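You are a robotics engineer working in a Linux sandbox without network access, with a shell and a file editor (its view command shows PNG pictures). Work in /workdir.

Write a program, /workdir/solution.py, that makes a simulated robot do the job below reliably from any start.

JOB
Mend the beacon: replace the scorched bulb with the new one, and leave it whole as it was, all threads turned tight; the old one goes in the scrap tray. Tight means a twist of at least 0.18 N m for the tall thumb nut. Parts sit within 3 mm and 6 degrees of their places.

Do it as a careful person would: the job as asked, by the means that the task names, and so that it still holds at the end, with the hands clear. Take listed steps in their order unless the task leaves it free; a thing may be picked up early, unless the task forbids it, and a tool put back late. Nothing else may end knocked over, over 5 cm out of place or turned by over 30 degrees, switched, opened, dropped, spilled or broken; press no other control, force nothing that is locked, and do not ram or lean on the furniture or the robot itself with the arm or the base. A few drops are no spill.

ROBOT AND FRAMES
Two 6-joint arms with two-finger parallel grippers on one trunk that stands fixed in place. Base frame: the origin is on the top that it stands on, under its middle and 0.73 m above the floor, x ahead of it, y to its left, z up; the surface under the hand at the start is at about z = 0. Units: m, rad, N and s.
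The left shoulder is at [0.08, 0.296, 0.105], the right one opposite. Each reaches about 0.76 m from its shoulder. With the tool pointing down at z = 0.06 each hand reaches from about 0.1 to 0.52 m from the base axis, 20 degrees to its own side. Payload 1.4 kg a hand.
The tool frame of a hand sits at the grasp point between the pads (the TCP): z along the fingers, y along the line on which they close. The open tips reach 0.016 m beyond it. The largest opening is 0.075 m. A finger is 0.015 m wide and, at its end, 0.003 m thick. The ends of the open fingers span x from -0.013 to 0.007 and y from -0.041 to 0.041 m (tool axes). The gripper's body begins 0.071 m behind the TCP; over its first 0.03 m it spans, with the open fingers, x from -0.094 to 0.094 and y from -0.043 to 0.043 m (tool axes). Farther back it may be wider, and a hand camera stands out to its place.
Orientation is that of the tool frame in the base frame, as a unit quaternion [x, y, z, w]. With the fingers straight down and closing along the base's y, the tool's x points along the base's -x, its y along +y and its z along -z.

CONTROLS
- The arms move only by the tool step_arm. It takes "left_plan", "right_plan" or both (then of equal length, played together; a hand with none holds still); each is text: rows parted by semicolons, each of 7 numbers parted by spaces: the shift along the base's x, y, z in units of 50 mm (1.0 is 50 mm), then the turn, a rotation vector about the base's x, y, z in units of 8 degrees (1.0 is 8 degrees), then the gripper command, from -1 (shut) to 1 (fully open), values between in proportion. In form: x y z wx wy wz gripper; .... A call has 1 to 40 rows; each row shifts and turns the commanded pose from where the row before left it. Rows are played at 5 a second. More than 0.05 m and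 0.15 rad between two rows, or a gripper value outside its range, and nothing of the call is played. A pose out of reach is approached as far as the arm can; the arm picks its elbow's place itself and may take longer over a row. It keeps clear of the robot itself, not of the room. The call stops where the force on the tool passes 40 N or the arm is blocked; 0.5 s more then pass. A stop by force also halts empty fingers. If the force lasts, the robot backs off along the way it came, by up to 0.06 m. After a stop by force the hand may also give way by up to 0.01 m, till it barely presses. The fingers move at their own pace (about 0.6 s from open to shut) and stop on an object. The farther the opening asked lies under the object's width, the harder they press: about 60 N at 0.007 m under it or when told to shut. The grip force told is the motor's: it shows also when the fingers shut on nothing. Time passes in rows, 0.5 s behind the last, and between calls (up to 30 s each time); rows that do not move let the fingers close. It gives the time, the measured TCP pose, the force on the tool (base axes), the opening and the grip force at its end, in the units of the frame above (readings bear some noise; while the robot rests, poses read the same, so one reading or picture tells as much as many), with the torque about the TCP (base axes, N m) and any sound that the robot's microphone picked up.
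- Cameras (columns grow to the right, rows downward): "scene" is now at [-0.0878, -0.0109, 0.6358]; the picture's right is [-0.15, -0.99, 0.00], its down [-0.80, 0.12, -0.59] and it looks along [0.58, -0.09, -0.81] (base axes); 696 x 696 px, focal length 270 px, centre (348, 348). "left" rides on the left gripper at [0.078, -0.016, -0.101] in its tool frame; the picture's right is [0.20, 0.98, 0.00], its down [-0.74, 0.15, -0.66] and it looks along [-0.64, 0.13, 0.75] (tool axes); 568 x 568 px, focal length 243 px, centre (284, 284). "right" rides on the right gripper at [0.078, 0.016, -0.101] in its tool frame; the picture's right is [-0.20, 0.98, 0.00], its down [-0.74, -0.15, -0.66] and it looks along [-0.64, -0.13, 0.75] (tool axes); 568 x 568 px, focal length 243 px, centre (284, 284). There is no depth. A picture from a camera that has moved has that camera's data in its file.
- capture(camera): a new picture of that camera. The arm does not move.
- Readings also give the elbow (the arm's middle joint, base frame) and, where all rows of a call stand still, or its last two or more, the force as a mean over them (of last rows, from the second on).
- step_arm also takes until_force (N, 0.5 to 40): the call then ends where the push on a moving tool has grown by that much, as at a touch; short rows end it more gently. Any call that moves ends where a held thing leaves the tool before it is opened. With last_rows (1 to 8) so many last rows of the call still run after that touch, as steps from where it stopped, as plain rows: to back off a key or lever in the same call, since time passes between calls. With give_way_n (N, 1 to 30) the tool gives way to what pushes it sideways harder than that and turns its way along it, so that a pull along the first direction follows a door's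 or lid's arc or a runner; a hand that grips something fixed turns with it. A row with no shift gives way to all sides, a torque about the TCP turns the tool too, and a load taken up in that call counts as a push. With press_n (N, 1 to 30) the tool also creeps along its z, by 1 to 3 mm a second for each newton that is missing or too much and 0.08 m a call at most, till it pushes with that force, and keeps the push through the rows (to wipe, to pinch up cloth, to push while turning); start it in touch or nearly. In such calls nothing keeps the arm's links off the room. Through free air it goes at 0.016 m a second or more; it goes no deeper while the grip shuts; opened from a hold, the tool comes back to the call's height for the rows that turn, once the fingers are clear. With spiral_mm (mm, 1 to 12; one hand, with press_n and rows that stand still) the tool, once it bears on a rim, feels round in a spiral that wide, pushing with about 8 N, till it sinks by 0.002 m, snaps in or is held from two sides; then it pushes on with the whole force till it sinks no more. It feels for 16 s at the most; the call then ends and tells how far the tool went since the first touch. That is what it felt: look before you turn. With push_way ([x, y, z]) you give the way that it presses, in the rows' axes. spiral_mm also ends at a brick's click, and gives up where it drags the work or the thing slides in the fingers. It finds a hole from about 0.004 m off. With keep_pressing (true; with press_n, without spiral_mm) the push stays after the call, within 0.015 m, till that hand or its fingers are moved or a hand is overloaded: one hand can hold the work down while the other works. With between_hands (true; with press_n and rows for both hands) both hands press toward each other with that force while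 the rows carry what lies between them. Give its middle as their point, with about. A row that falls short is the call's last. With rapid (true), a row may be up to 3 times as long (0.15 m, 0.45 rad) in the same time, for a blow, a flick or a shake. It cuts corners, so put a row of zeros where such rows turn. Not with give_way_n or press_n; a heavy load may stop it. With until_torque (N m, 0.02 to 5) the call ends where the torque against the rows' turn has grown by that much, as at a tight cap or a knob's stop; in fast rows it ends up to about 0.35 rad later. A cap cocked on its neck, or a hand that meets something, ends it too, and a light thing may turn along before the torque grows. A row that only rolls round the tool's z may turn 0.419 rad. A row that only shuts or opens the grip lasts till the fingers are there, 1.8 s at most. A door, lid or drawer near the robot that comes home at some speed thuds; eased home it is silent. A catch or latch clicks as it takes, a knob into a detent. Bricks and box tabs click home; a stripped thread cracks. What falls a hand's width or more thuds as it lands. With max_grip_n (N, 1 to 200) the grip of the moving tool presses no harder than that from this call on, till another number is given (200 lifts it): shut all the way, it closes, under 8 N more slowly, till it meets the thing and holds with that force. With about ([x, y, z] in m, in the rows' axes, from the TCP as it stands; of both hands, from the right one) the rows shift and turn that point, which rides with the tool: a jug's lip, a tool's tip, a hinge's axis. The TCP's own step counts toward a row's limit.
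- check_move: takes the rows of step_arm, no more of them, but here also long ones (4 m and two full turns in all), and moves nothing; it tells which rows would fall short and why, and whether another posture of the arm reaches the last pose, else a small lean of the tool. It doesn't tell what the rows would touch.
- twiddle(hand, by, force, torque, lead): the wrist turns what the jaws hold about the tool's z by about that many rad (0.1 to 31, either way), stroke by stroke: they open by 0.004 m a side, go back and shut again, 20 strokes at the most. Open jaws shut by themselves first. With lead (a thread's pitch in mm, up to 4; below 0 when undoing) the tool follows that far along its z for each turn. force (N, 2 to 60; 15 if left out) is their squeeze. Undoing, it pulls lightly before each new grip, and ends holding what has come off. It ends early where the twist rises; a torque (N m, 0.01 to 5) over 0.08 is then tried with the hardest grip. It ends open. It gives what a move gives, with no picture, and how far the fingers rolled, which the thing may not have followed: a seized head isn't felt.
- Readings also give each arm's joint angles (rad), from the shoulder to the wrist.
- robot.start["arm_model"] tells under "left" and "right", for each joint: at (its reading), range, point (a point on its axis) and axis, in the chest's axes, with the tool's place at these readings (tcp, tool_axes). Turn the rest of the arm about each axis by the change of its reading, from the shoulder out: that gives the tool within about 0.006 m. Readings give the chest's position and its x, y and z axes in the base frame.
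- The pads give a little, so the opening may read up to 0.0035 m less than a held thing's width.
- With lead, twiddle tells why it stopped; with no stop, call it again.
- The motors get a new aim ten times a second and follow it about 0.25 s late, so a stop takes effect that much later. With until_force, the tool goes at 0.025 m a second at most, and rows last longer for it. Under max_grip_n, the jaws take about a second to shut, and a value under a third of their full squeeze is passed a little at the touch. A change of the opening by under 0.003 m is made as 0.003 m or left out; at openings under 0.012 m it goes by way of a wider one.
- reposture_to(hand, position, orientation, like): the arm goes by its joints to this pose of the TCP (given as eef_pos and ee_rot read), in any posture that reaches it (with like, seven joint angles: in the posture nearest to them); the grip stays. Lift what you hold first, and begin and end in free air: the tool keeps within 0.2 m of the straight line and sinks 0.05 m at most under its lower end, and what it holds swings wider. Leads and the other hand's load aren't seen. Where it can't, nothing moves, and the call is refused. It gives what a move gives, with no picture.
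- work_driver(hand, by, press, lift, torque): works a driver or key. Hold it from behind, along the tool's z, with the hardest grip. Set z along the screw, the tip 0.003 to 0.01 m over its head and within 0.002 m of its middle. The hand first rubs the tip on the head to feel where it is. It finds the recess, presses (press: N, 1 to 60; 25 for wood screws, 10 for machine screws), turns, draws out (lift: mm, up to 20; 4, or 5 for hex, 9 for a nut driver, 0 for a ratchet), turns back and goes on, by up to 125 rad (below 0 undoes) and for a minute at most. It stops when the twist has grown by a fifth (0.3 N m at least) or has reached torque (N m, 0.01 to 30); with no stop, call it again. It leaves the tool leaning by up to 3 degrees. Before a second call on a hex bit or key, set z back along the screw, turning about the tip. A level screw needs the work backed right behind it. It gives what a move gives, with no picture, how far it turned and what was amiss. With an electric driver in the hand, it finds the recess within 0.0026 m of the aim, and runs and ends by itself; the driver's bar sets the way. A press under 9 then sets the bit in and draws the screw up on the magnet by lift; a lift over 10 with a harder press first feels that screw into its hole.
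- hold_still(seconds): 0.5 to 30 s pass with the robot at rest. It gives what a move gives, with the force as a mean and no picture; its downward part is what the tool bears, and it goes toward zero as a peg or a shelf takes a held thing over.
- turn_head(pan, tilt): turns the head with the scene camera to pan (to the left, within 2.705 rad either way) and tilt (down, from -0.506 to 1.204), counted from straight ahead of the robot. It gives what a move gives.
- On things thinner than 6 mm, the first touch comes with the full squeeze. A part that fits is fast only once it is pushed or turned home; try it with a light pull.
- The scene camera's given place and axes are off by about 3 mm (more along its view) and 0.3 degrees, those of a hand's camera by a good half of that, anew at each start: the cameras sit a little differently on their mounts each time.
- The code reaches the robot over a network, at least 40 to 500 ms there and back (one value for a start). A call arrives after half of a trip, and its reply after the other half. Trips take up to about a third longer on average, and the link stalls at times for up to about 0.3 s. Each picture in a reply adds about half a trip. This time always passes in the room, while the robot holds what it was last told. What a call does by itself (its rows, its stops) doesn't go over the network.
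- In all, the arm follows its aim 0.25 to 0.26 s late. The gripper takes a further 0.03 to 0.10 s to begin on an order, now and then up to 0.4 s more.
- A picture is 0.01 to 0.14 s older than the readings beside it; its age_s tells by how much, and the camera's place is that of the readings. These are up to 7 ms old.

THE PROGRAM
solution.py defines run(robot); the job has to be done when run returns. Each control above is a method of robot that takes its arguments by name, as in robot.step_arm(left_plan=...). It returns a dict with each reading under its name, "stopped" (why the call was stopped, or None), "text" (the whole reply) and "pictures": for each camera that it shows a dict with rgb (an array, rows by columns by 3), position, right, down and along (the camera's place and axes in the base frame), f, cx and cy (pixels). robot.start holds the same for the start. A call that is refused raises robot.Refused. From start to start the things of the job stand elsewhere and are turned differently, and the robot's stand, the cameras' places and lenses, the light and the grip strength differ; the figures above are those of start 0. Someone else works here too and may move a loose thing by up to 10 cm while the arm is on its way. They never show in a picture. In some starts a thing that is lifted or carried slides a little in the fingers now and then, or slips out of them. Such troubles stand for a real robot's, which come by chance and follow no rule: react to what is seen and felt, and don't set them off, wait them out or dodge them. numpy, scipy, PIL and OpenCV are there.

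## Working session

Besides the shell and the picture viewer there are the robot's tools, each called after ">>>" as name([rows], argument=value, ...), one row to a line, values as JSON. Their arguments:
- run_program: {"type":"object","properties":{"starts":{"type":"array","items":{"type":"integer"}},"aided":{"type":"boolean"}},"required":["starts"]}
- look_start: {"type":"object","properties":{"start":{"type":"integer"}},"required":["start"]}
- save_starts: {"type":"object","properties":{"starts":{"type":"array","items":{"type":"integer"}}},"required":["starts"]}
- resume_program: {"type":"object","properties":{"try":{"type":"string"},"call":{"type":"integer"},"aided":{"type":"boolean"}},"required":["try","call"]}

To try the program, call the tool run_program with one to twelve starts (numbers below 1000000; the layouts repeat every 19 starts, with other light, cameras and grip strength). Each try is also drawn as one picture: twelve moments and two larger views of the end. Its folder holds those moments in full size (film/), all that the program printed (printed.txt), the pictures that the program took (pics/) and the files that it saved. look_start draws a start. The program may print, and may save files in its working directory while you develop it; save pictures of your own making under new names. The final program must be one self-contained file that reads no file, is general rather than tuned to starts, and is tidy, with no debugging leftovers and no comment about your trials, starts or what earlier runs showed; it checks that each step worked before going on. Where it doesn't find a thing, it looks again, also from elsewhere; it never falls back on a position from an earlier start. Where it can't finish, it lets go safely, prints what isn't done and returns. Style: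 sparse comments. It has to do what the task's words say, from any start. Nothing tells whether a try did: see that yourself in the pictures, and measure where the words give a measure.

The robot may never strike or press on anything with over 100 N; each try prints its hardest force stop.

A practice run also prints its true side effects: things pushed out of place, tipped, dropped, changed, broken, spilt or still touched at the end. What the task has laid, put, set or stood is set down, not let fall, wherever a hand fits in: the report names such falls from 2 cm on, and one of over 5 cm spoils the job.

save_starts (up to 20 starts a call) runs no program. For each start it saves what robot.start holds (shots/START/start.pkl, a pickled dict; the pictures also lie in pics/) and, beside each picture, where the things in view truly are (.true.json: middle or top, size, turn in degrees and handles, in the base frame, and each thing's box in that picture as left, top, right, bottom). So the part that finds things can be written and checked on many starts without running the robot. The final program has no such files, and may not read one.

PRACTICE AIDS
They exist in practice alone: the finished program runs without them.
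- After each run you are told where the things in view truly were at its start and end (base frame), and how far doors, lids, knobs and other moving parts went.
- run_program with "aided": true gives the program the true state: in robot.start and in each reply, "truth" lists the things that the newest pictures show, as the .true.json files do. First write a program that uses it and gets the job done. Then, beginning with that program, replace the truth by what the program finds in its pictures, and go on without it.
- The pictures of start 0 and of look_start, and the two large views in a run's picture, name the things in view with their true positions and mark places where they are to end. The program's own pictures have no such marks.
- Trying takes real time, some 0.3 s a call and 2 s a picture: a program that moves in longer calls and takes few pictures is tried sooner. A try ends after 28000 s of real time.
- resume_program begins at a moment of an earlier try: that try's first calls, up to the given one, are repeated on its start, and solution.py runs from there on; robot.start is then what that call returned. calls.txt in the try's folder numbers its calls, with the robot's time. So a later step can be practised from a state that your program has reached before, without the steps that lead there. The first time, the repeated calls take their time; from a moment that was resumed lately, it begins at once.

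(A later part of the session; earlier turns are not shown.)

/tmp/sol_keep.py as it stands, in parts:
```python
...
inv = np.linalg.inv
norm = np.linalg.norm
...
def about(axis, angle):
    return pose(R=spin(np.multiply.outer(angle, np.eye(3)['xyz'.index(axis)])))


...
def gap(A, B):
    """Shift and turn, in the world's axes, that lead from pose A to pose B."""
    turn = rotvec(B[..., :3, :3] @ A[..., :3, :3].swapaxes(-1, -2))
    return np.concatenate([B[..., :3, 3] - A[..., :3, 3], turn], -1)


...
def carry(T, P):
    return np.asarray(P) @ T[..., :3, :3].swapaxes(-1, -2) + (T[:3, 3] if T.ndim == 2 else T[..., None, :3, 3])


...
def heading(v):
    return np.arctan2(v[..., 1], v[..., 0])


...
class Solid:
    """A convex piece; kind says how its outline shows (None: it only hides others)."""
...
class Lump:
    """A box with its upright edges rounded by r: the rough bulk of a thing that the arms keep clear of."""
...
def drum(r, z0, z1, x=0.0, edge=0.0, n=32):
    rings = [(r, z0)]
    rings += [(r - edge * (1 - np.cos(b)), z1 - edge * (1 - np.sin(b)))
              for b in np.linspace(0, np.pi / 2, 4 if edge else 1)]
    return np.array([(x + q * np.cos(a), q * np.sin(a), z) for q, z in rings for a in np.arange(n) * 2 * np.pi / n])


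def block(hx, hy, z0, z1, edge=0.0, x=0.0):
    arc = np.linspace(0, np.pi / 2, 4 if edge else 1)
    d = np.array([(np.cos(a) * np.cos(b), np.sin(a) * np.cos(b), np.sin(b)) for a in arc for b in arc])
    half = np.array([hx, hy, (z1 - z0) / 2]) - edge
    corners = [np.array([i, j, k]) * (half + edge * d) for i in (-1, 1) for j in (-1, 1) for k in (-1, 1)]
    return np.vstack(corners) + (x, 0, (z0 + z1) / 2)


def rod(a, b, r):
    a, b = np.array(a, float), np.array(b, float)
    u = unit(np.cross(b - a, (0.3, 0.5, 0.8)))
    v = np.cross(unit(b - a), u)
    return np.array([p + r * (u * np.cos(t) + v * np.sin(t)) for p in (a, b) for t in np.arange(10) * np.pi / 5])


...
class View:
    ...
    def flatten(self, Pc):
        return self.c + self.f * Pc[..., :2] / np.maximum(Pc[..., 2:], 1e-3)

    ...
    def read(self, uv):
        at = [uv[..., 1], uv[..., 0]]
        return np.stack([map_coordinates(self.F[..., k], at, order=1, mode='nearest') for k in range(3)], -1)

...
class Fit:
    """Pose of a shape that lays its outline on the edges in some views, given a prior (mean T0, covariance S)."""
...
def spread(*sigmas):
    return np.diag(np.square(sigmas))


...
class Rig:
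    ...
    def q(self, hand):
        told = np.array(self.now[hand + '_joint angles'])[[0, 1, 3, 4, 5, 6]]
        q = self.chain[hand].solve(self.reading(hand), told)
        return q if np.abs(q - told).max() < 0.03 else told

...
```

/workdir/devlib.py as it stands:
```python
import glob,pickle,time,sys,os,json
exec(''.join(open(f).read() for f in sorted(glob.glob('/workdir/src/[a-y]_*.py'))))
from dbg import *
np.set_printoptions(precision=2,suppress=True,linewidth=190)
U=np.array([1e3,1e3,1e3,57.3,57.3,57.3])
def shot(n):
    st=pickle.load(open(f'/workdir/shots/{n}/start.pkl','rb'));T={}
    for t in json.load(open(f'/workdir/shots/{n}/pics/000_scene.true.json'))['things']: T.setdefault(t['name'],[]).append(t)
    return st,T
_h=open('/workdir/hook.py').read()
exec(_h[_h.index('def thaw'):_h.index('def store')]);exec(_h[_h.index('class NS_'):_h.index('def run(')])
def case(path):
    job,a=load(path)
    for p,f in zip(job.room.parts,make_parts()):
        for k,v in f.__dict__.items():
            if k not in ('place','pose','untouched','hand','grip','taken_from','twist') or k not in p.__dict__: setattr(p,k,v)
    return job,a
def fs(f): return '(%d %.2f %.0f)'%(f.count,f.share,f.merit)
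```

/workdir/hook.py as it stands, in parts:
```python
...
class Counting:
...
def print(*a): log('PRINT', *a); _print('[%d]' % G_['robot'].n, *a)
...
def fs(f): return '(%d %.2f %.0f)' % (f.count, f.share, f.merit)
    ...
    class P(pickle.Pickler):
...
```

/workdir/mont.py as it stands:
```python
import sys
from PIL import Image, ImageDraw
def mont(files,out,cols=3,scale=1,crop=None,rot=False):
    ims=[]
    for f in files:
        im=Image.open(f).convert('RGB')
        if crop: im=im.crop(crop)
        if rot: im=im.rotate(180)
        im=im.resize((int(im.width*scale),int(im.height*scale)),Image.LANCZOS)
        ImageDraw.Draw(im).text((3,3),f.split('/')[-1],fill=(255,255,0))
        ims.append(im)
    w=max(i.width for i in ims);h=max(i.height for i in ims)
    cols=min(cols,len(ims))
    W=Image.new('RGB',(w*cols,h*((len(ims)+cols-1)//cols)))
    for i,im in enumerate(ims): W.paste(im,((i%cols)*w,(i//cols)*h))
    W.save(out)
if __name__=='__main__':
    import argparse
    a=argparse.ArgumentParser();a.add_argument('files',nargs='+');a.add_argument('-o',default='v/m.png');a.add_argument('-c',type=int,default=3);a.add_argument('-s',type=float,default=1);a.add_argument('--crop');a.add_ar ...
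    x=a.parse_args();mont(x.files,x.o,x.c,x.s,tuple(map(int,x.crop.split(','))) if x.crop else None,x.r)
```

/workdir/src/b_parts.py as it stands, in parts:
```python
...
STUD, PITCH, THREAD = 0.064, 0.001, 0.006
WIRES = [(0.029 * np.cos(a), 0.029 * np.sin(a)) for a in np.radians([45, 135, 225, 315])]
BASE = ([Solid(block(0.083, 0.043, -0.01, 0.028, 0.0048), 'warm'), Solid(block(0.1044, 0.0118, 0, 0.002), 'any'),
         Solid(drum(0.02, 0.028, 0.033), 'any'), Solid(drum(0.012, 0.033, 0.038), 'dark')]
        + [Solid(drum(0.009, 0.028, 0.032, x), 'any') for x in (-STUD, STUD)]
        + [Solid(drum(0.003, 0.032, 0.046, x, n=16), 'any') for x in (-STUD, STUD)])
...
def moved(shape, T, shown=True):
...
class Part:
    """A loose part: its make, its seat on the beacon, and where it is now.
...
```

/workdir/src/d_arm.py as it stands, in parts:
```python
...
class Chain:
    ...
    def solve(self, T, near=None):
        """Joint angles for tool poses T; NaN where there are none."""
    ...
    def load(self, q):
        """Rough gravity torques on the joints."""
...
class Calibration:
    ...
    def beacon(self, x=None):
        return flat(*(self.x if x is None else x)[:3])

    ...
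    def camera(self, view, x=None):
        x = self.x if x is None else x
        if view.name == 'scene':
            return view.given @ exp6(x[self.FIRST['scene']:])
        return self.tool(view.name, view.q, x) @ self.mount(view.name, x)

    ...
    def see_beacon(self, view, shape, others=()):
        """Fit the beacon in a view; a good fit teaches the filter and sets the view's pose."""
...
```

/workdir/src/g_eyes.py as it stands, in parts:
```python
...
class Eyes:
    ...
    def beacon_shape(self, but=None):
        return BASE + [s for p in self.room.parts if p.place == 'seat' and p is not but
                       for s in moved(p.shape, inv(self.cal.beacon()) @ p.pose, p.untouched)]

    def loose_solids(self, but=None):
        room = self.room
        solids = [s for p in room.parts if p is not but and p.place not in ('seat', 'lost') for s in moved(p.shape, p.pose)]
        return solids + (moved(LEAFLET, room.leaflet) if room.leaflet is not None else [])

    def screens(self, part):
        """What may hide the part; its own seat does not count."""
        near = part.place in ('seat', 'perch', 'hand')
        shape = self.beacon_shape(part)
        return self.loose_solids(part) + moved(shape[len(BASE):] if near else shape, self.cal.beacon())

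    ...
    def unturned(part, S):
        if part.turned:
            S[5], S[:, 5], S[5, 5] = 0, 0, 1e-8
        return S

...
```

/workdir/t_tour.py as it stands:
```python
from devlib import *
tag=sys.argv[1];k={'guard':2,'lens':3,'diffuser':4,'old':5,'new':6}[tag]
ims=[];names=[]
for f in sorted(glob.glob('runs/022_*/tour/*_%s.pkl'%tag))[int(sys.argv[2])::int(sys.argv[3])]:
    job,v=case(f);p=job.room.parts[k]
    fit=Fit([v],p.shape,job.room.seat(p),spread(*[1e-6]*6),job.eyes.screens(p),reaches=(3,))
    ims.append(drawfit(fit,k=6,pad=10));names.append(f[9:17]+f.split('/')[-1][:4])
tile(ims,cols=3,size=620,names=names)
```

View /workdir/v/m.png

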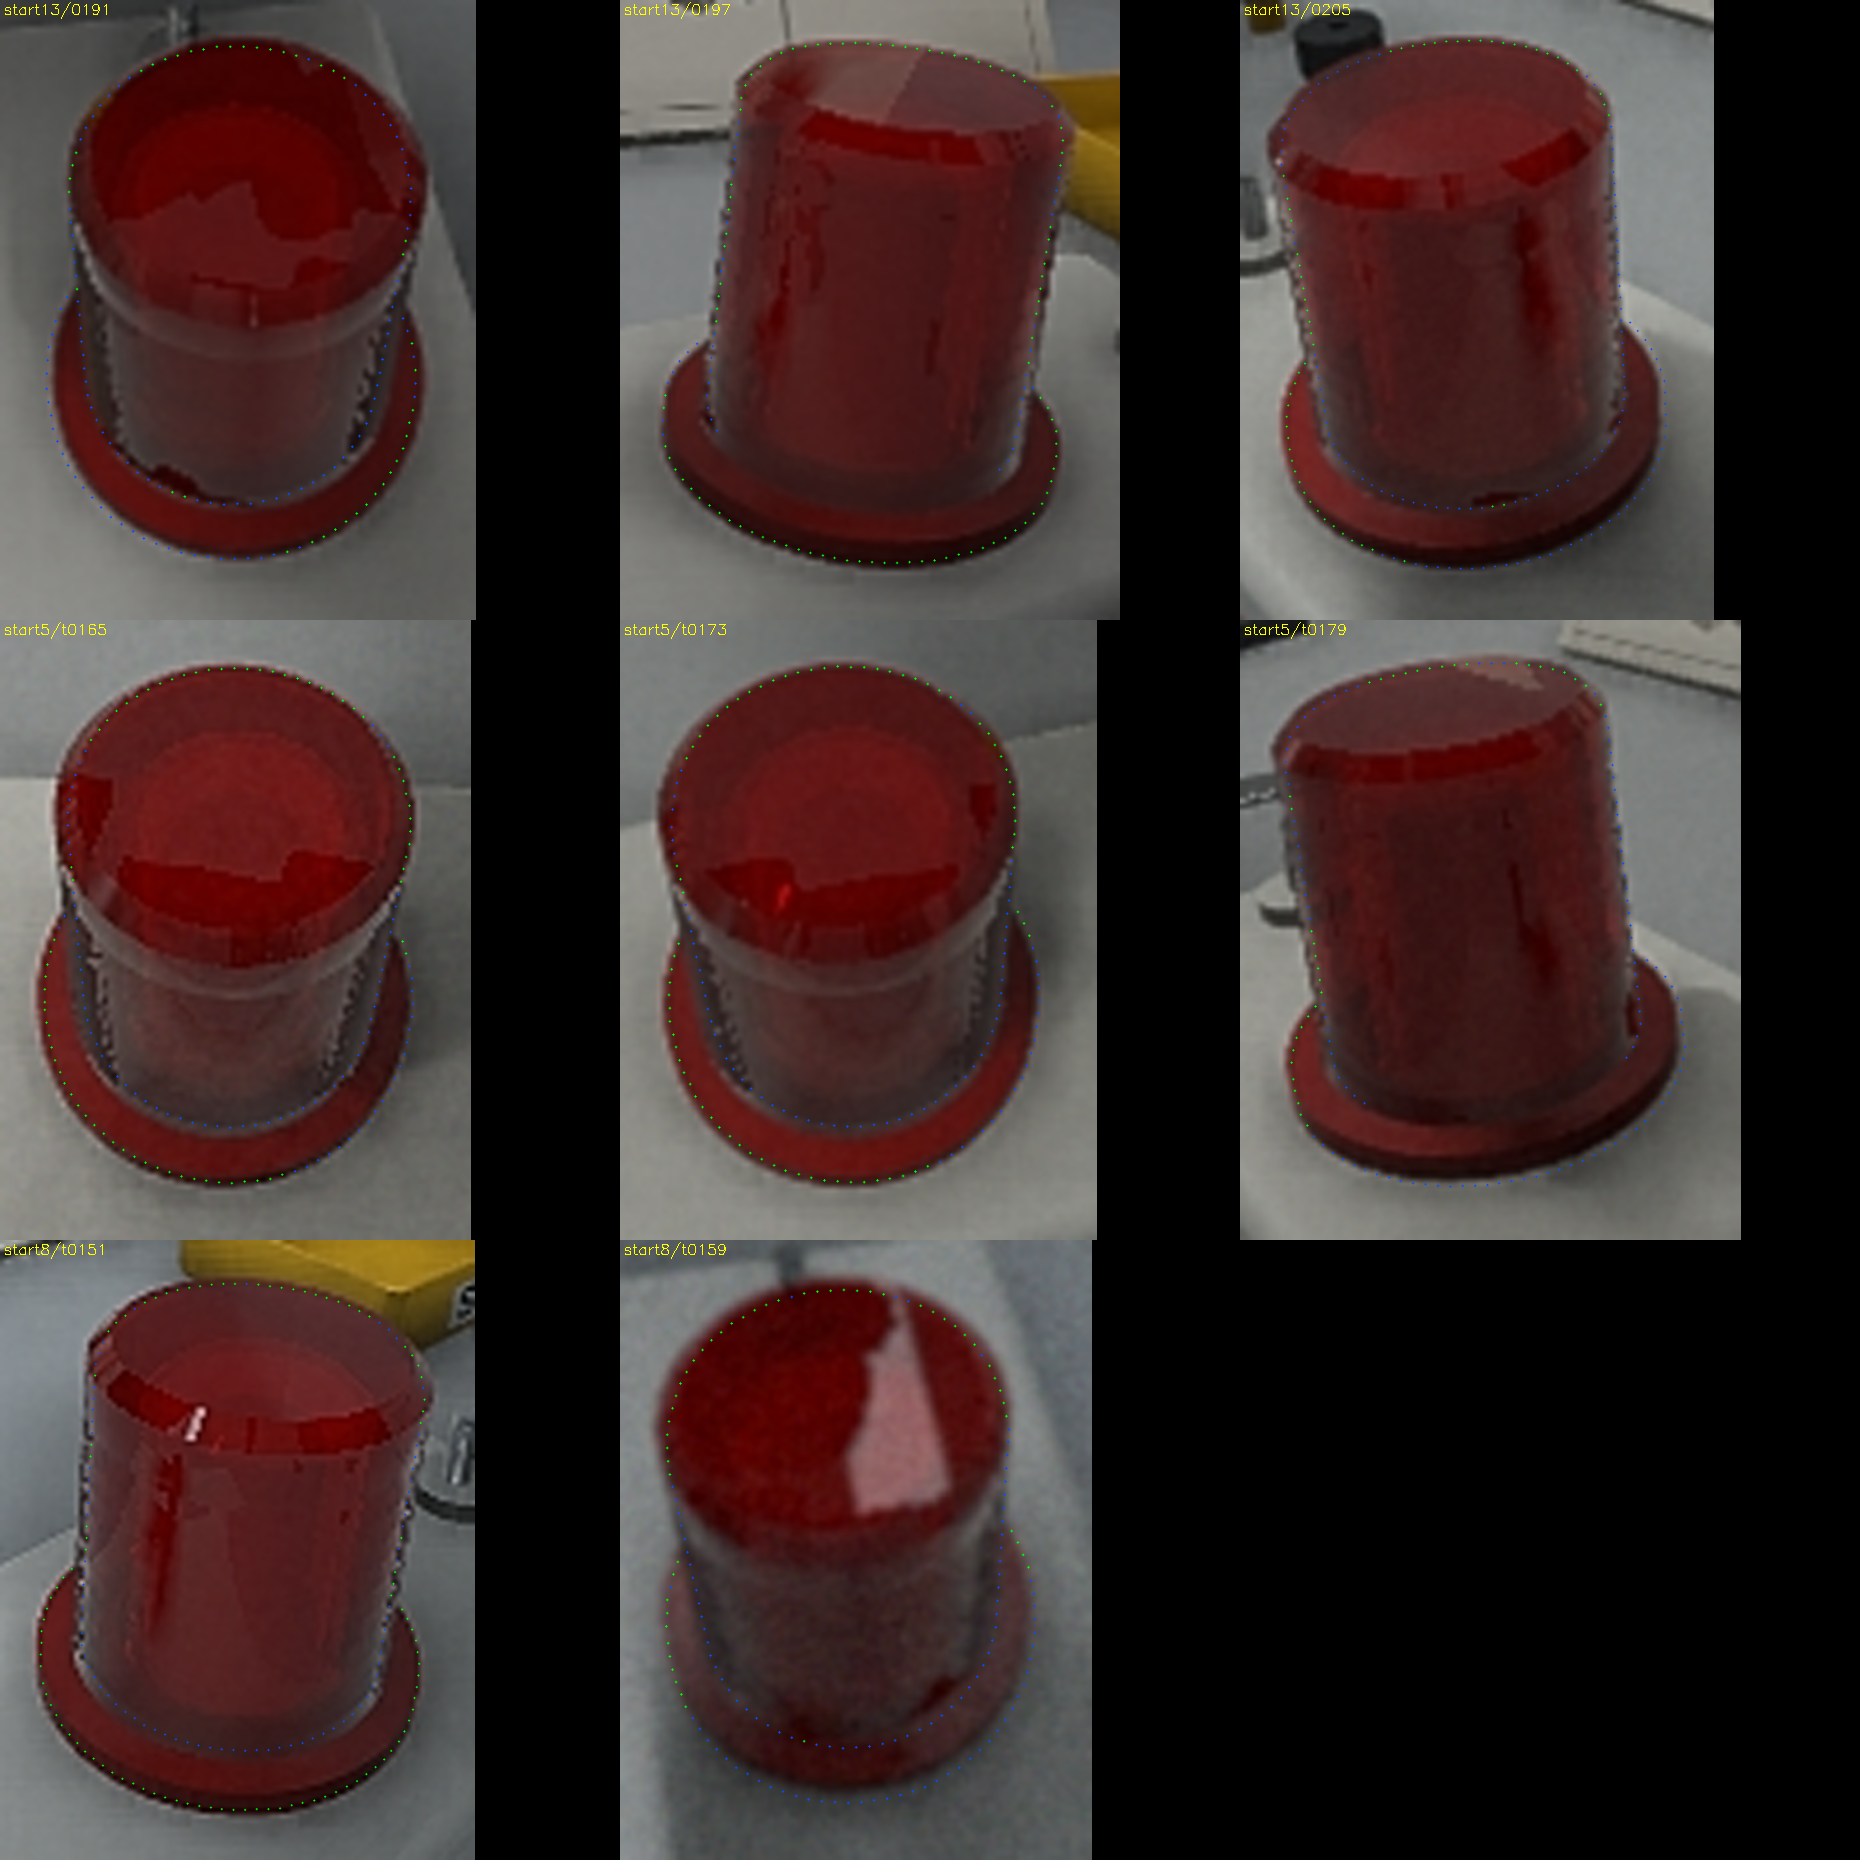

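```bash
cd /workdir && python t_tour.py guard 1 4 && cp v/m.png v/m2.png && python t_tour.py diffuser 0 4 && python mont.py v/m2.png v/m.png -o v/m3.png -c 1 -s 0.8
```

```text
(no output)
```

View /workdir/v/m3.png

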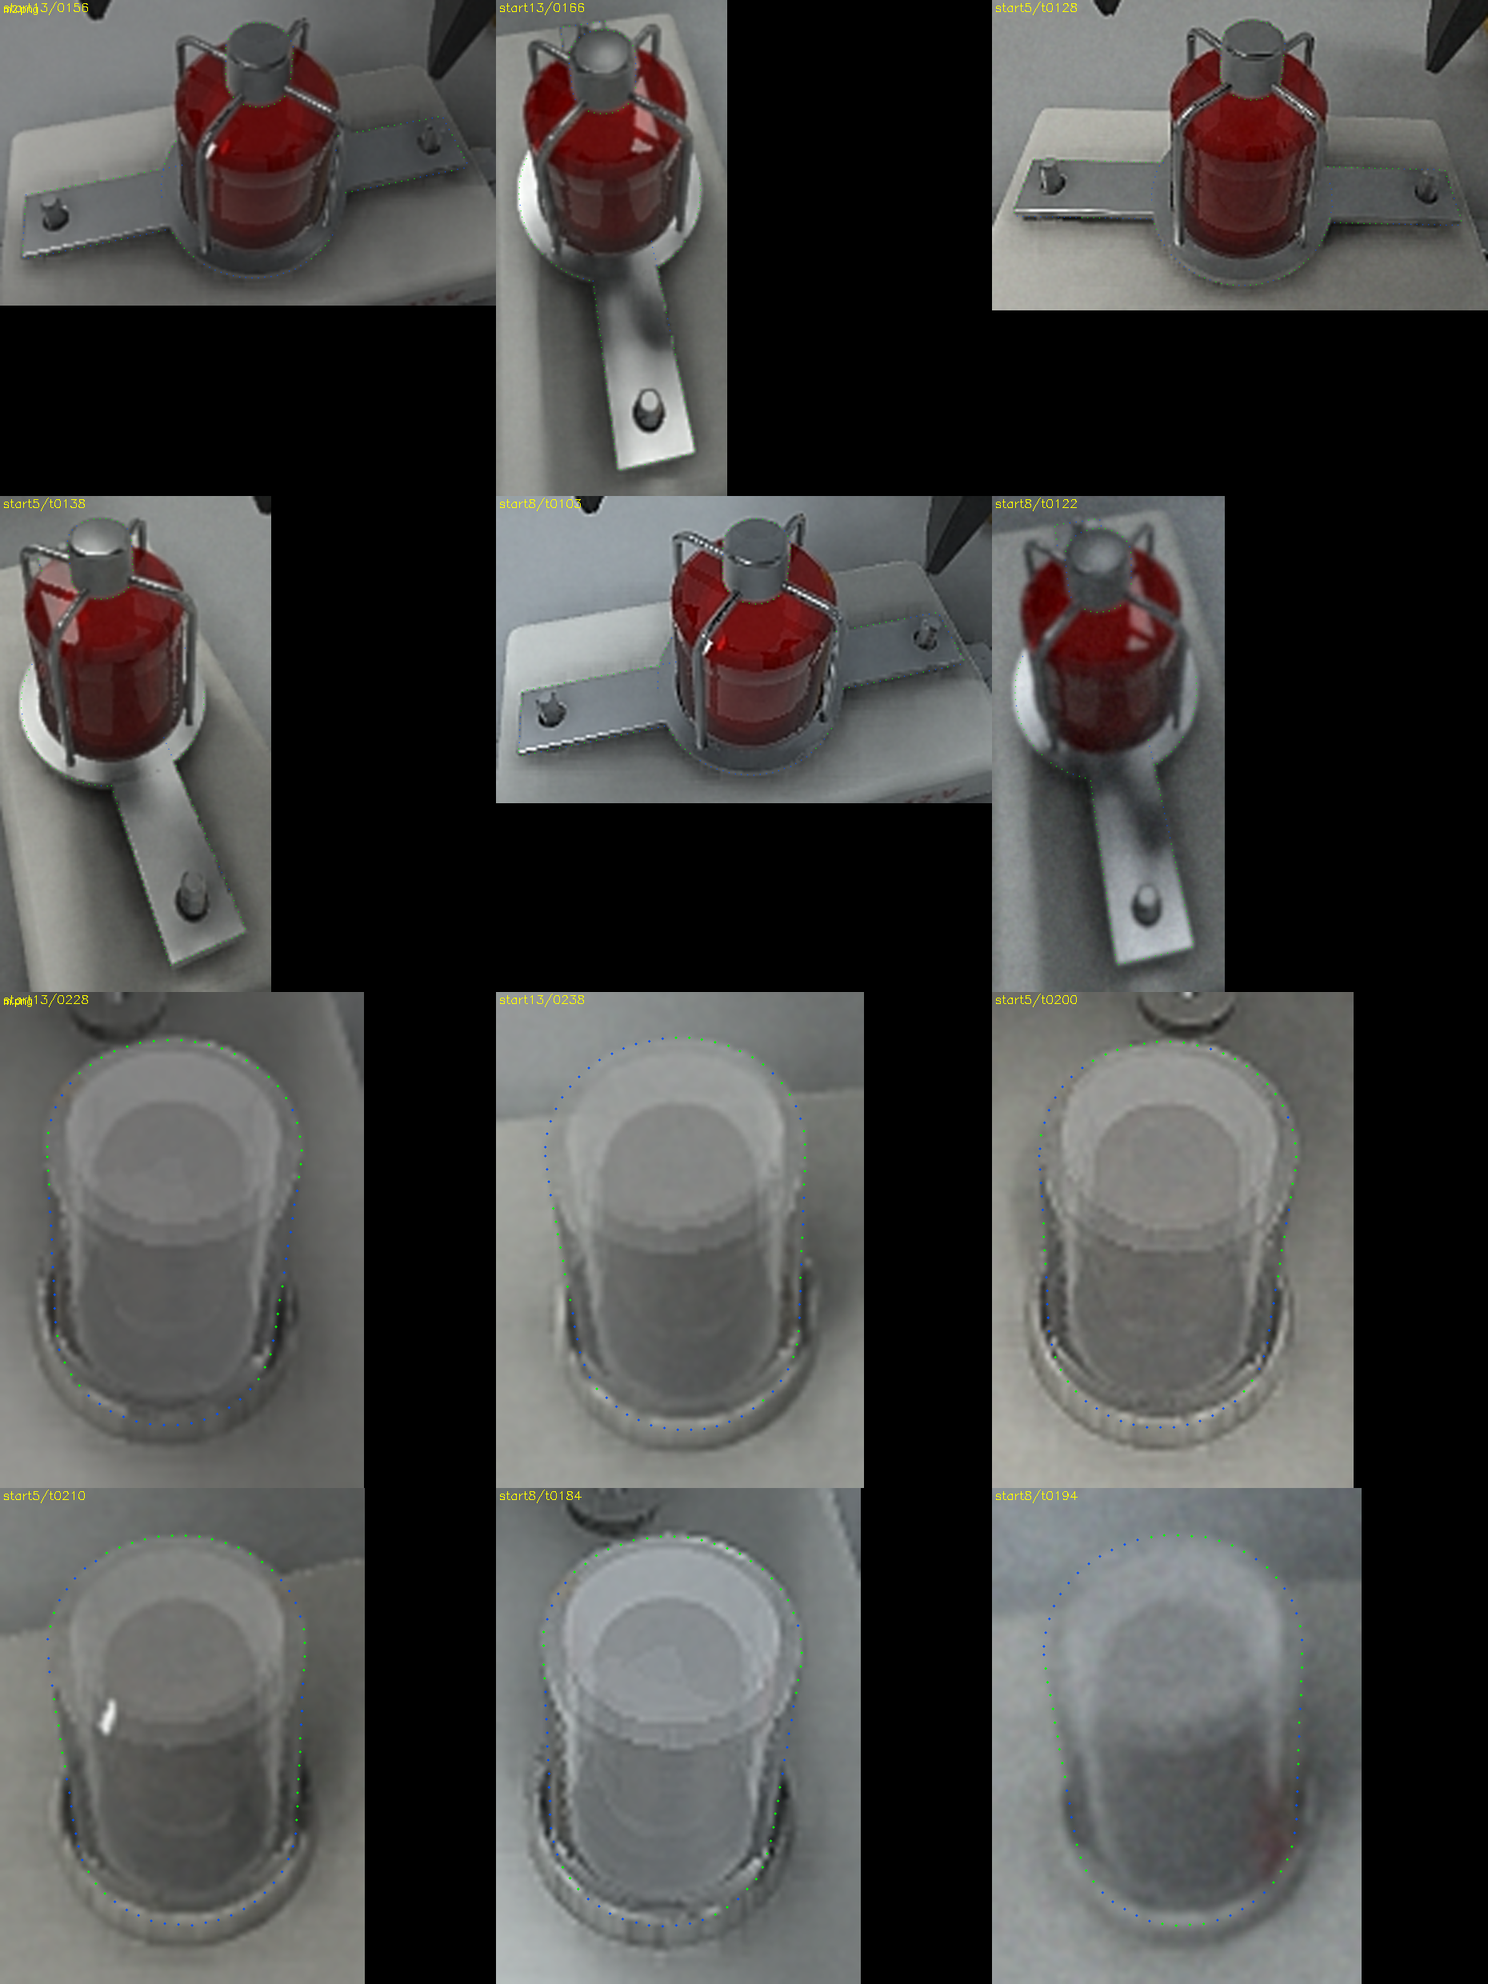

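```bash
cd /workdir && cat > ba1.py <<'E'
from devlib import *
def cone(*rings,x=0.0,n=32): return np.array([(x+r*np.cos(a),r*np.sin(a),z) for r,z in rings for a in np.arange(n)*2*np.pi/n])
P0=dict(bx=83,by=43,be=4.8,tx=104.4,ty=11.8,tz=2,rr=20,rz=33,sr=12,sz=38,or_=9,oz=32,ur=3,uz=46,
 nr=12.8,n0=15.6,n1=28,ns=6.2,nh=3, kr=9,k0=56,k1=70.8,gr=31,gz=3,gx=74,gy=9.9,gh=4,
 fr=29,fz=4,lr=24,l0=51,lt=21,l1=54, dr=16.7,d0=44.5,dt=14.5,d1=47,dd=14, qr=10,q0=14,q1=40,qe=2.5,qc=7.5,qd=5, wr=10,w0=14,w1=40,we=2.5,wd=5)
if os.path.exists('ba1.json'): P0.update(json.load(open('ba1.json')))
def build(P,tag):
    p=type('P',(),{k:v*1e-3 for k,v in P.items()});L=[]
    def add(V,kind,z=0,x=0): L.append((np.array(V)+(x,0,z),kind))
    add(block(p.bx,p.by,-0.01,0.028,p.be),'warm');add(block(p.tx,p.ty,0,p.tz),'any');add(drum(p.rr,0.028,p.rz),'any');add(drum(p.sr,0.033,p.sz),'dark')
    for x in(-STUD,STUD): add(drum(p.or_,0.028,p.oz,x),'any');add(drum(p.ur,0.032,p.uz,x,n=16),'any')
    if tag=='all':
        for x in(-STUD,STUD): add(drum(p.nr,p.n0,p.n1),'dark',.035,x);add(drum(p.ns,0,p.n0),'warm',.035,x);add(drum(p.nh,p.n1,p.n1+.0002,n=16),'dark',.035,x)
    if tag in('all','guard'):
        add(drum(p.kr,p.k0,p.k1,edge=.001),'any',.032);add(drum(p.gr,0,p.gz),'any',.032);add(block(p.gx,p.gy,0,p.gz),'any',.032)
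        for x in(-STUD,STUD): add(drum(p.gh,p.gz,p.gz+.0002,x,n=16),'any',.032)
        for x,y in WIRES: add(rod((x,y,.003),(x,y,.056),.0015),None,.032);add(rod((0,0,.058),(x,y,.058),.0015),None,.032)
    if tag in('all','guard','lens'):
        add(cone((p.lr,p.l0),(p.lt,p.l1)),'red',.028);add(drum(p.fr,0,p.fz),'red',.028);add(drum(.0235,.004,p.l0),None,.028)
    if tag=='diffuser':
        add(cone((p.dr,p.d0),(p.dt,p.d1)),'any',.028);add(drum(p.dr,0,p.d0),'any',.028);add(drum(p.dd,p.d1,p.d1+.0002),'light',.028)
    if tag=='old': add(drum(p.qr,p.q0,p.q1,edge=p.qe),'dark',.028);add(drum(p.qc,0,p.q0),'any',.028);add(drum(p.qd,p.q1,p.q1+.0002,n=16),'any',.028)
    if tag=='new': add(drum(p.wr,p.w0,p.w1,edge=p.we),'warm',.028);add(drum(p.qc,0,p.w0),'any',.028);add(drum(p.wd,p.w1,p.w1+.0002,n=16),'any',.028)
    return L
if __name__=='__main__':
  data=[]
  for f in sorted(glob.glob('runs/022_*/tour/*.pkl')):
    job,v=case(f);v._slopes={};data.append([f,f.split('_')[-1][:-4],job.cal.beacon(),job.eyes.loose_solids()])
  for f in sorted(glob.glob('runs/02[12]_*/cases/00[0-4]*_beacon.pkl')):
    job,(v,*_)=case(f)
    if v.name!='scene' and all(p.untouched for p in job.room.parts[:6]):
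        fit=job.cal.see_beacon(v,job.eyes.beacon_shape(),job.eyes.loose_solids())
        if fit.count>220 and norm(v.T[:3,3]-fit.T[:3,3])<0.27:
            v.T=job.cal.camera(v);data.append([f,'all',job.cal.beacon(),job.eyes.loose_solids()])
  print(len(data));keys=list(P0);P=dict(P0)
  for it in range(3):
    H=np.eye(len(keys))/1.0**2;g=np.zeros(len(keys));stat={}
    sh={t:[Solid(V,k) for V,k in build(P,t)] for t in {d[1] for d in data}}
    dV={t:[[V for V,k in build({**P,q:P[q]+.05},t)] for q in keys] for t in sh}
    for d in data:
        job,v=case(d[0])
        if d[1]=='all': v=v[0];job.cal.see_beacon(v,job.eyes.beacon_shape(),d[3])
        fit=Fit([v],sh[d[1]],d[2],spread(.002,.002,.002,.01,.01,.01),d[3],reaches=(3,2,2) if it==0 else (2,2));d[2]=fit.T
        Pp,n,target,w,r,piece=fit.marks[0];M=inv(v.T)@fit.T;Pc=carry(M,Pp)
        gg=v.f/Pc[:,2:]*np.c_[n,-(n*Pc[:,:2]).sum(1)/Pc[:,2]]@M[:3,:3];J=np.c_[gg,np.cross(Pp,gg)];W=2*w/(1+(r/.7)**2)**2
        K=np.zeros((len(r),len(keys)))
        for i in set(piece):
            m=piece==i;V=sh[d[1]][i].V;h0=(v.flatten(carry(M,V))@n[m].T).max(0)
            for j in range(len(keys)):
                V2=dV[d[1]][j][i]
                if np.abs(V2-V).max()>1e-9: K[m,j]=((v.flatten(carry(M,V2))@n[m].T).max(0)-h0)/.05
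            s=stat.setdefault((d[1],i),[0,0]);s[0]+=m.sum();s[1]+=fit.good[m].sum()
        A=J.T@(J*W[:,None])+inv(spread(.002,.002,.002,.01,.01,.01));Bm=J.T@(K*W[:,None])
        H+=K.T@(K*W[:,None])-Bm.T@np.linalg.solve(A,Bm);g+=K.T@(W*r)-Bm.T@np.linalg.solve(A,J.T@(W*r))
    dx=np.linalg.solve(H,g)*1.5
    for k,x in zip(keys,dx):P[k]+=x
    print(it,' '.join('%s=%.2f'%(k,P[k]) for k in keys),flush=True)
  for t in sh: print(t,' '.join('%d:%.2f(%d)'%(i,s[1]/s[0],s[0]) for (tt,i),s in sorted(stat.items()) if tt==t))
  json.dump(P,open('ba1.json','w'))
E
time python ba1.py
```

```text
163
0 bx=82.77 by=42.75 be=4.90 tx=104.17 ty=11.54 tz=2.57 rr=20.25 rz=30.12 sr=12.14 sz=37.16 or_=8.96 oz=32.07 ur=2.91 uz=45.43 nr=12.80 n0=15.15 n1=27.83 ns=6.36 nh=3.07 kr=9.00 k0=55.76 k1=70.61 gr=31.06 gz=2.86 gx=73.85 gy=9.71 gh=4.17 fr=28.86 fz=3.79 lr=23.56 l0=50.79 lt=20.84 l1=53.68 dr=16.68 d0=44.33 dt=15.07 d1=46.55 dd=14.00 qr=9.94 q0=14.97 q1=40.48 qe=2.86 qc=7.50 qd=4.81 wr=10.08 w0=14.34 w1=40.81 we=3.54 wd=4.39
1 bx=82.65 by=42.61 be=4.86 tx=104.01 ty=11.40 tz=2.87 rr=20.26 rz=29.84 sr=12.16 sz=36.91 or_=8.95 oz=32.03 ur=2.88 uz=45.26 nr=12.84 n0=15.05 n1=27.71 ns=6.39 nh=3.10 kr=9.03 k0=55.64 k1=70.52 gr=31.08 gz=2.86 gx=73.76 gy=9.66 gh=4.23 fr=28.76 fz=3.72 lr=23.31 l0=50.63 lt=20.63 l1=53.61 dr=16.65 d0=44.25 dt=15.28 d1=46.25 dd=14.01 qr=9.91 q0=14.97 q1=40.44 qe=2.79 qc=7.43 qd=4.85 wr=10.11 w0=14.27 w1=40.73 we=3.55 wd=4.38
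2 bx=82.61 by=42.55 be=4.89 tx=103.94 ty=11.33 tz=2.99 rr=20.28 rz=29.61 sr=12.15 sz=36.85 or_=8.96 oz=31.99 ur=2.88 uz=45.19 nr=12.87 n0=15.03 n1=27.64 ns=6.41 nh=3.11 kr=9.03 k0=55.61 k1=70.49 gr=31.09 gz=2.88 gx=73.71 gy=9.63 gh=4.23 fr=28.71 fz=3.71 lr=23.19 l0=50.55 lt=20.48 l1=53.60 dr=16.62 d0=44.18 dt=15.45 d1=46.01 dd=14.02 qr=9.91 q0=14.98 q1=40.41 qe=2.80 qc=7.48 qd=4.87 wr=10.13 w0=14.24 w1=40.64 we=3.60 wd=4.38
new 0:0.93(3583) 1:0.79(1290) 2:0.76(1005) 3:0.38(584) 4:0.71(593) 5:0.90(440) 6:0.63(630) 7:0.69(460) 8:0.68(1157) 9:0.88(8) 10:0.98(199)
guard 0:0.93(3021) 1:0.77(1057) 4:0.87(46) 5:0.58(237) 6:0.53(43) 7:0.57(288) 8:0.82(871) 9:0.73(1057) 10:0.79(2210) 11:0.92(124) 12:0.91(143) 21:0.74(1170) 22:0.77(26)
base 0:0.94(3782) 1:0.76(1357) 2:0.76(1154) 3:0.46(938) 4:0.70(597) 5:0.88(455) 6:0.66(633) 7:0.68(462)
all 0:0.88(1214) 1:0.67(673) 4:0.74(27) 6:0.88(24) 8:0.90(719) 9:0.75(153) 10:1.00(90) 11:0.96(754) 12:0.88(152) 13:1.00(104) 14:0.86(499) 15:0.78(849) 16:0.83(1146) 27:0.74(773) 28:0.00(2)
diffuser 0:0.93(3394) 1:0.79(1243) 2:0.80(787) 4:0.67(591) 5:0.91(409) 6:0.67(630) 7:0.68(461) 8:0.66(894) 9:0.63(715) 10:0.40(819)
old 0:0.93(3592) 1:0.79(1272) 2:0.75(1014) 3:0.41(609) 4:0.72(599) 5:0.89(439) 6:0.64(637) 7:0.69(463) 8:0.75(1127) 9:0.79(14) 10:0.94(222)
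lens 0:0.93(3218) 1:0.76(1188) 4:0.67(545) 5:0.85(389) 6:0.63(591) 7:0.72(437) 8:0.75(1697) 9:0.71(1199)
real	2m12.482s
user	4m2.431s
sys	0m1.946s
```

```bash
cd /workdir && cat > ed.py <<'E'
def sub(f,a,b):
    f='/workdir/'+(f if f.endswith('.py') else __import__('glob').glob('src/%s_*.py'%f)[0])
    s=open(f).read(); assert s.count(a)==1,(f,a[:80],s.count(a)); open(f,'w').write(s.replace(a,b))
def between(f,a,b,new):
    f='/workdir/'+(f if f.endswith('.py') else __import__('glob').glob('src/%s_*.py'%f)[0])
    s=open(f).read(); assert s.count(a)==1,(f,a[:80],s.count(a)); i=s.index(a); j=s.index(b,i+len(a)) if b else len(s); open(f,'w').write(s[:i]+new+s[j:])
E
python - <<'E'
from ed import *
between('a','def drum(','def block(','''def lathe(*rings, x=0.0, n=32):
    return np.array([(x + r * np.cos(a), r * np.sin(a), z) for r, z in rings for a in np.arange(n) * 2 * np.pi / n])


def drum(r, z0, z1, x=0.0, edge=0.0, n=32):
    arc = np.linspace(0, np.pi / 2, 4 if edge else 1)
    return lathe((r, z0), *zip(r - edge * (1 - np.cos(arc)), z1 - edge * (1 - np.sin(arc))), x=x, n=n)


''')
between('b','BASE = (','BASE_BULK','''BASE = ([Solid(block(0.0829, 0.0427, -0.01, 0.028, 0.0049), 'warm'), Solid(block(0.1043, 0.0115, 0, 0.0028), 'any'),
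         Solid(drum(0.0203, 0.028, 0.03), 'any'), Solid(drum(0.0122, 0.03, 0.037), 'dark')]
        + [Solid(drum(0.009, 0.028, 0.032, x), 'any') for x in (-STUD, STUD)]
        + [Solid(drum(0.0029, 0.032, 0.0454, x, n=16), 'any') for x in (-STUD, STUD)])
''')
between('b','    nut = [Solid(','        return Part(name','''    nut = [Solid(drum(0.0128, 0.0151, 0.0278), 'dark'), Solid(drum(0.0064, 0, 0.0151), 'warm'),
           Solid(drum(0.0031, 0.0278, 0.028, n=16), 'dark')]
    guard = ([Solid(drum(0.009, 0.0558, 0.0707, edge=0.001), 'any'), Solid(drum(0.0311, 0, 0.0029), 'any'),
              Solid(block(0.0739, 0.0097, 0, 0.0029), 'any')]
             + [Solid(drum(0.0042, 0.0029, 0.0031, x, n=16), 'any') for x in (-STUD, STUD)]
             + [Solid(rod((x, y, 0.003), (x, y, 0.056), 0.0015)) for x, y in WIRES]
             + [Solid(rod((0, 0, 0.058), (x, y, 0.058), 0.0015)) for x, y in WIRES])
    guard_bulk = [Lump(0.002, 0, 0.0595, 0.02, 0.02), Lump(0.009, 0.056, 0.071), Lump(0, 0, 0.003, 0.074, 0.01),
                  Lump(0.031, 0, 0.003)]
    lens = [Solid(lathe((0.0234, 0.0508), (0.0207, 0.0538)), 'red'), Solid(drum(0.0288, 0, 0.0038), 'red'),
            Solid(drum(0.0233, 0.0038, 0.0508))]
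    diffuser = [Solid(drum(0.0167, 0, 0.0443), 'any'), Solid(lathe((0.0167, 0.0443), (0.0153, 0.0464)), 'any'),
                Solid(drum(0.014, 0.0464, 0.0466), 'light')]

    def bulb(name, kind, force):
        shape = [Solid(drum(0.01, 0.0145, 0.0404, edge=0.003), kind), Solid(drum(0.0075, 0, 0.0145), 'any'),
                 Solid(drum(0.0046, 0.0404, 0.0406, n=16), 'any')]
''')
E
cat > t_acc.py <<'E'
from devlib import *
def S_(kindf):
    global strength
    def strength(kind,g):
        light, warm, red = g[..., 0], g[..., 1], g[..., 2]
        return np.choose(kind, [-light, 0.7 * np.abs(light) + 2.5 * warm, kindf(light,red), light, norm(g, axis=-1)])
def ev(tag,k):
    out=[];sh=[]
    for job,v in C[tag]:
        p=job.room.parts[k];B=job.cal.beacon();e=job.eyes
        f=Fit([v],BASE,B,spread(.0015,.0015,.0015,.005,.005,.005),e.loose_solids()+[s for q in job.room.parts if q.place=='seat' for s in moved(q.shape,q.pose)],reaches=(3,2,2))
        T=f.T@p.seat
        g=Fit([v],p.shape,T,e.unturned(p,spread(.002,.002,.002,.05,.05,.03)),e.screens(p),reaches=(3,2,2))
        h=Fit([v],p.shape,T,e.unturned(p,spread(.002,.002,.0007,.005,.005,.03)),e.screens(p),reaches=(3,2,2))
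        R=about('z',heading(T[:3,3]-v.T[:3,3]))[:3,:3];d=gap(T,g.T);d2=gap(T,h.T);out.append(np.r_[np.r_[d[:3]@R,d[3:]@R]*U,d2[:3]@R*1e3]);sh.append(g.share)
    out=np.array(out);print(tag,'share %.2f/%.2f mean'%(np.mean(sh),min(sh)),out.mean(0),'sd',out.std(0),'max',np.abs(out).max(0),sep=' ')
np.set_printoptions(precision=1)
tags={'guard':2,'lens':3,'diffuser':4,'old':5,'new':6}
C={t:[case(f) for f in sorted(glob.glob('runs/022_*/tour/*_%s.pkl'%t))] for t in sys.argv[1:]}
for t in C:
    ev(t,tags[t])
    if t=='lens':
        for fn in (lambda l,r:0.3*r-l,lambda l,r:0.15*r+np.abs(l)*(r>0.05),lambda l,r:np.minimum(0.6*r,0.1+np.abs(l))): S_(fn);ev(t,3)
E
python t_acc.py guard diffuser new; python t_acc.py lens
```

```text
guard share 0.78/0.65 mean [-0.1  0.   0.5  0.1 -0.2  0.1 -0.   0.1  0.2] sd [0.6 0.2 0.5 0.2 0.7 0.2 0.4 0.2 0.3] max [1.4 0.6 1.4 0.5 1.7 0.5 0.9 0.7 0.6]
diffuser share 0.59/0.43 mean [ 0.5 -0.   0.1  0.  -0.2  0.   0.3 -0.   0. ] sd [1.  0.3 0.6 0.7 1.2 0.  0.5 0.2 0.2] max [3.2 0.7 1.4 1.8 2.8 0.  1.5 0.4 0.6]
new share 0.65/0.51 mean [-0.6 -0.   0.2  0.1  0.6 -0.  -0.3 -0.1  0.2] sd [0.6 0.4 0.6 0.7 1.  0.  0.4 0.2 0.2] max [2.3 0.8 1.3 1.6 1.9 0.  1.1 0.5 0.5]
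lens share 0.93/0.81 mean [ 0.9  0.4 -1.1 -0.   0.3  0.   0.8  0.4 -0.7] sd [1.2 0.7 1.2 0.2 0.5 0.  1.1 0.7 0.6] max [3.4 1.3 4.6 0.3 1.2 0.  3.3 1.3 2.5]
lens share 0.93/0.81 mean [ 0.9  0.4 -1.1 -0.   0.3  0.   0.8  0.4 -0.7] sd [1.2 0.7 1.2 0.2 0.5 0.  1.1 0.7 0.6] max [3.4 1.3 4.6 0.3 1.2 0.  3.3 1.3 2.5]
lens share 0.93/0.81 mean [ 0.9  0.4 -1.1 -0.   0.3  0.   0.8  0.4 -0.7] sd [1.2 0.7 1.2 0.2 0.5 0.  1.1 0.7 0.6] max [3.4 1.3 4.6 0.3 1.2 0.  3.3 1.3 2.5]
lens share 0.93/0.81 mean [ 0.9  0.4 -1.1 -0.   0.3  0.   0.8  0.4 -0.7] sd [1.2 0.7 1.2 0.2 0.5 0.  1.1 0.7 0.6] max [3.4 1.3 4.6 0.3 1.2 0.  3.3 1.3 2.5]
```

```bash
cd /workdir && python - <<'E'
s=open('t_acc.py').read()
s=s.replace("    global strength\n","").replace("def ev(tag,k):","    import devlib;devlib.strength=strength\ndef ev(tag,k,show=0):")
s=s.replace("    out=np.array(out)","        if show: print('   ',gap(T,g.T)*U,fs(g),fs(f),'%.3f'%norm(T[:3,3]-v.T[:3,3]),v.name)\n    out=np.array(out)").replace("    ev(t,tags[t])","    ev(t,tags[t],t=='lens')")
open('t_acc.py','w').write(s)
E
python t_acc.py lens
```

```text
    [-1.6 -1.4 -1.9 -0.3  0.4  0. ] (120 0.94 88) (283 0.89 194) 0.219 left
    [ 0.2 -0.1 -1.5  0.2 -0.2  0. ] (129 0.98 94) (223 0.87 140) 0.218 left
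    [-1.  -0.4  0.   0.5  0.6 -0. ] (118 0.94 85) (187 0.74 105) 0.191 left
    [ 0.2 -0.8 -0.7  0.3  0.4  0. ] (100 0.89 68) (201 0.84 124) 0.194 left
    [ 0.3  0.3 -1.8  0.3 -0.1  0. ] (132 0.99 99) (228 0.86 150) 0.212 right
    [-1.1  1.4 -2.  -0.3 -0.1  0. ] (120 0.91 78) (287 0.91 201) 0.214 right
    [-0.3  1.5 -0.8 -0.6  0.3  0. ] (115 0.88 81) (200 0.75 100) 0.184 right
    [-0.8  1.4 -0.1 -0.8  0.3 -0. ] (107 0.92 71) (175 0.85 116) 0.190 right
    [-0.5 -0.3 -0.5 -0.5  0.1 -0. ] (121 0.93 90) (254 0.92 180) 0.213 left
    [ 0.4  0.8 -0.7  0.2 -0.5  0. ] (136 1.00 101) (217 0.81 142) 0.214 left
    [-0.3  0.4 -0.1  0.5  0.4  0. ] (123 0.92 92) (201 0.80 117) 0.187 left
    [-0.3  0.6  0.   0.1  0.8  0. ] (106 0.93 75) (214 0.82 141) 0.193 left
    [ 1.1  0.6 -1.8  0.2 -0.2  0. ] (131 1.00 99) (225 0.86 149) 0.218 right
    [-0.3  1.8 -1.2  0.2  0.2  0. ] (124 0.94 90) (278 0.87 185) 0.215 right
    [ 0.7  2.  -0.8 -0.5  0.4  0. ] (114 0.92 84) (203 0.82 102) 0.189 right
    [-0.1  1.9 -0.1 -0.8  0.4  0. ] (107 0.96 76) (195 0.83 127) 0.196 right
    [-0.5  0.3 -0.8 -0.5  0.4  0. ] (127 0.94 92) (283 0.88 192) 0.210 left
    [ 0.6  1.  -0.7  0.2 -0.4  0. ] (130 0.98 97) (226 0.89 145) 0.215 left
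    [-0.3  0.9  0.2  0.3  0.2  0. ] (122 0.93 86) (190 0.73 113) 0.188 left
    [-0.   0.8 -0.2  0.3  0.7  0. ] (104 0.92 72) (210 0.85 135) 0.193 left
    [ 2.2  1.3 -3.8  0.2  0.1  0. ] (127 0.99 93) (215 0.84 126) 0.220 right
    [ 0.1  3.4 -4.6 -0.6 -0.2  0. ] (106 0.84 68) (289 0.88 191) 0.218 right
    [ 1.   3.1 -1.6 -1.   0.7  0. ] (101 0.81 71) (170 0.66 71) 0.191 right
    [ 0.5  3.4 -0.8 -0.9  0.1 -0. ] (99 0.92 63) (177 0.85 113) 0.197 right
lens share 0.93/0.81 mean [ 0.9  0.4 -1.1 -0.   0.3  0.   0.8  0.4 -0.7] sd [1.2 0.7 1.2 0.2 0.5 0.  1.1 0.7 0.6] max [3.4 1.3 4.6 0.3 1.2 0.  3.3 1.3 2.5]
lens share 0.94/0.85 mean [-1.1  0.5  1.   0.   0.1  0.  -1.   0.5  0.8] sd [0.9 0.7 0.6 0.1 0.3 0.  0.9 0.7 0.5] max [2.5 1.3 1.9 0.3 0.8 0.  2.4 1.3 1.5]
lens share 0.95/0.87 mean [-1.2  0.5  1.2  0.   0.1  0.  -1.1  0.5  1. ] sd [0.9 0.7 0.6 0.1 0.3 0.  0.9 0.7 0.4] max [2.6 1.3 2.1 0.3 0.7 0.  2.5 1.3 1.7]
lens share 0.95/0.86 mean [ 0.8  0.4 -0.9 -0.   0.2  0.   0.7  0.4 -0.7] sd [1.2 0.7 1.  0.2 0.4 0.  1.1 0.7 0.6] max [3.3 1.3 3.7 0.3 0.8 0.  3.4 1.3 2.5]
```

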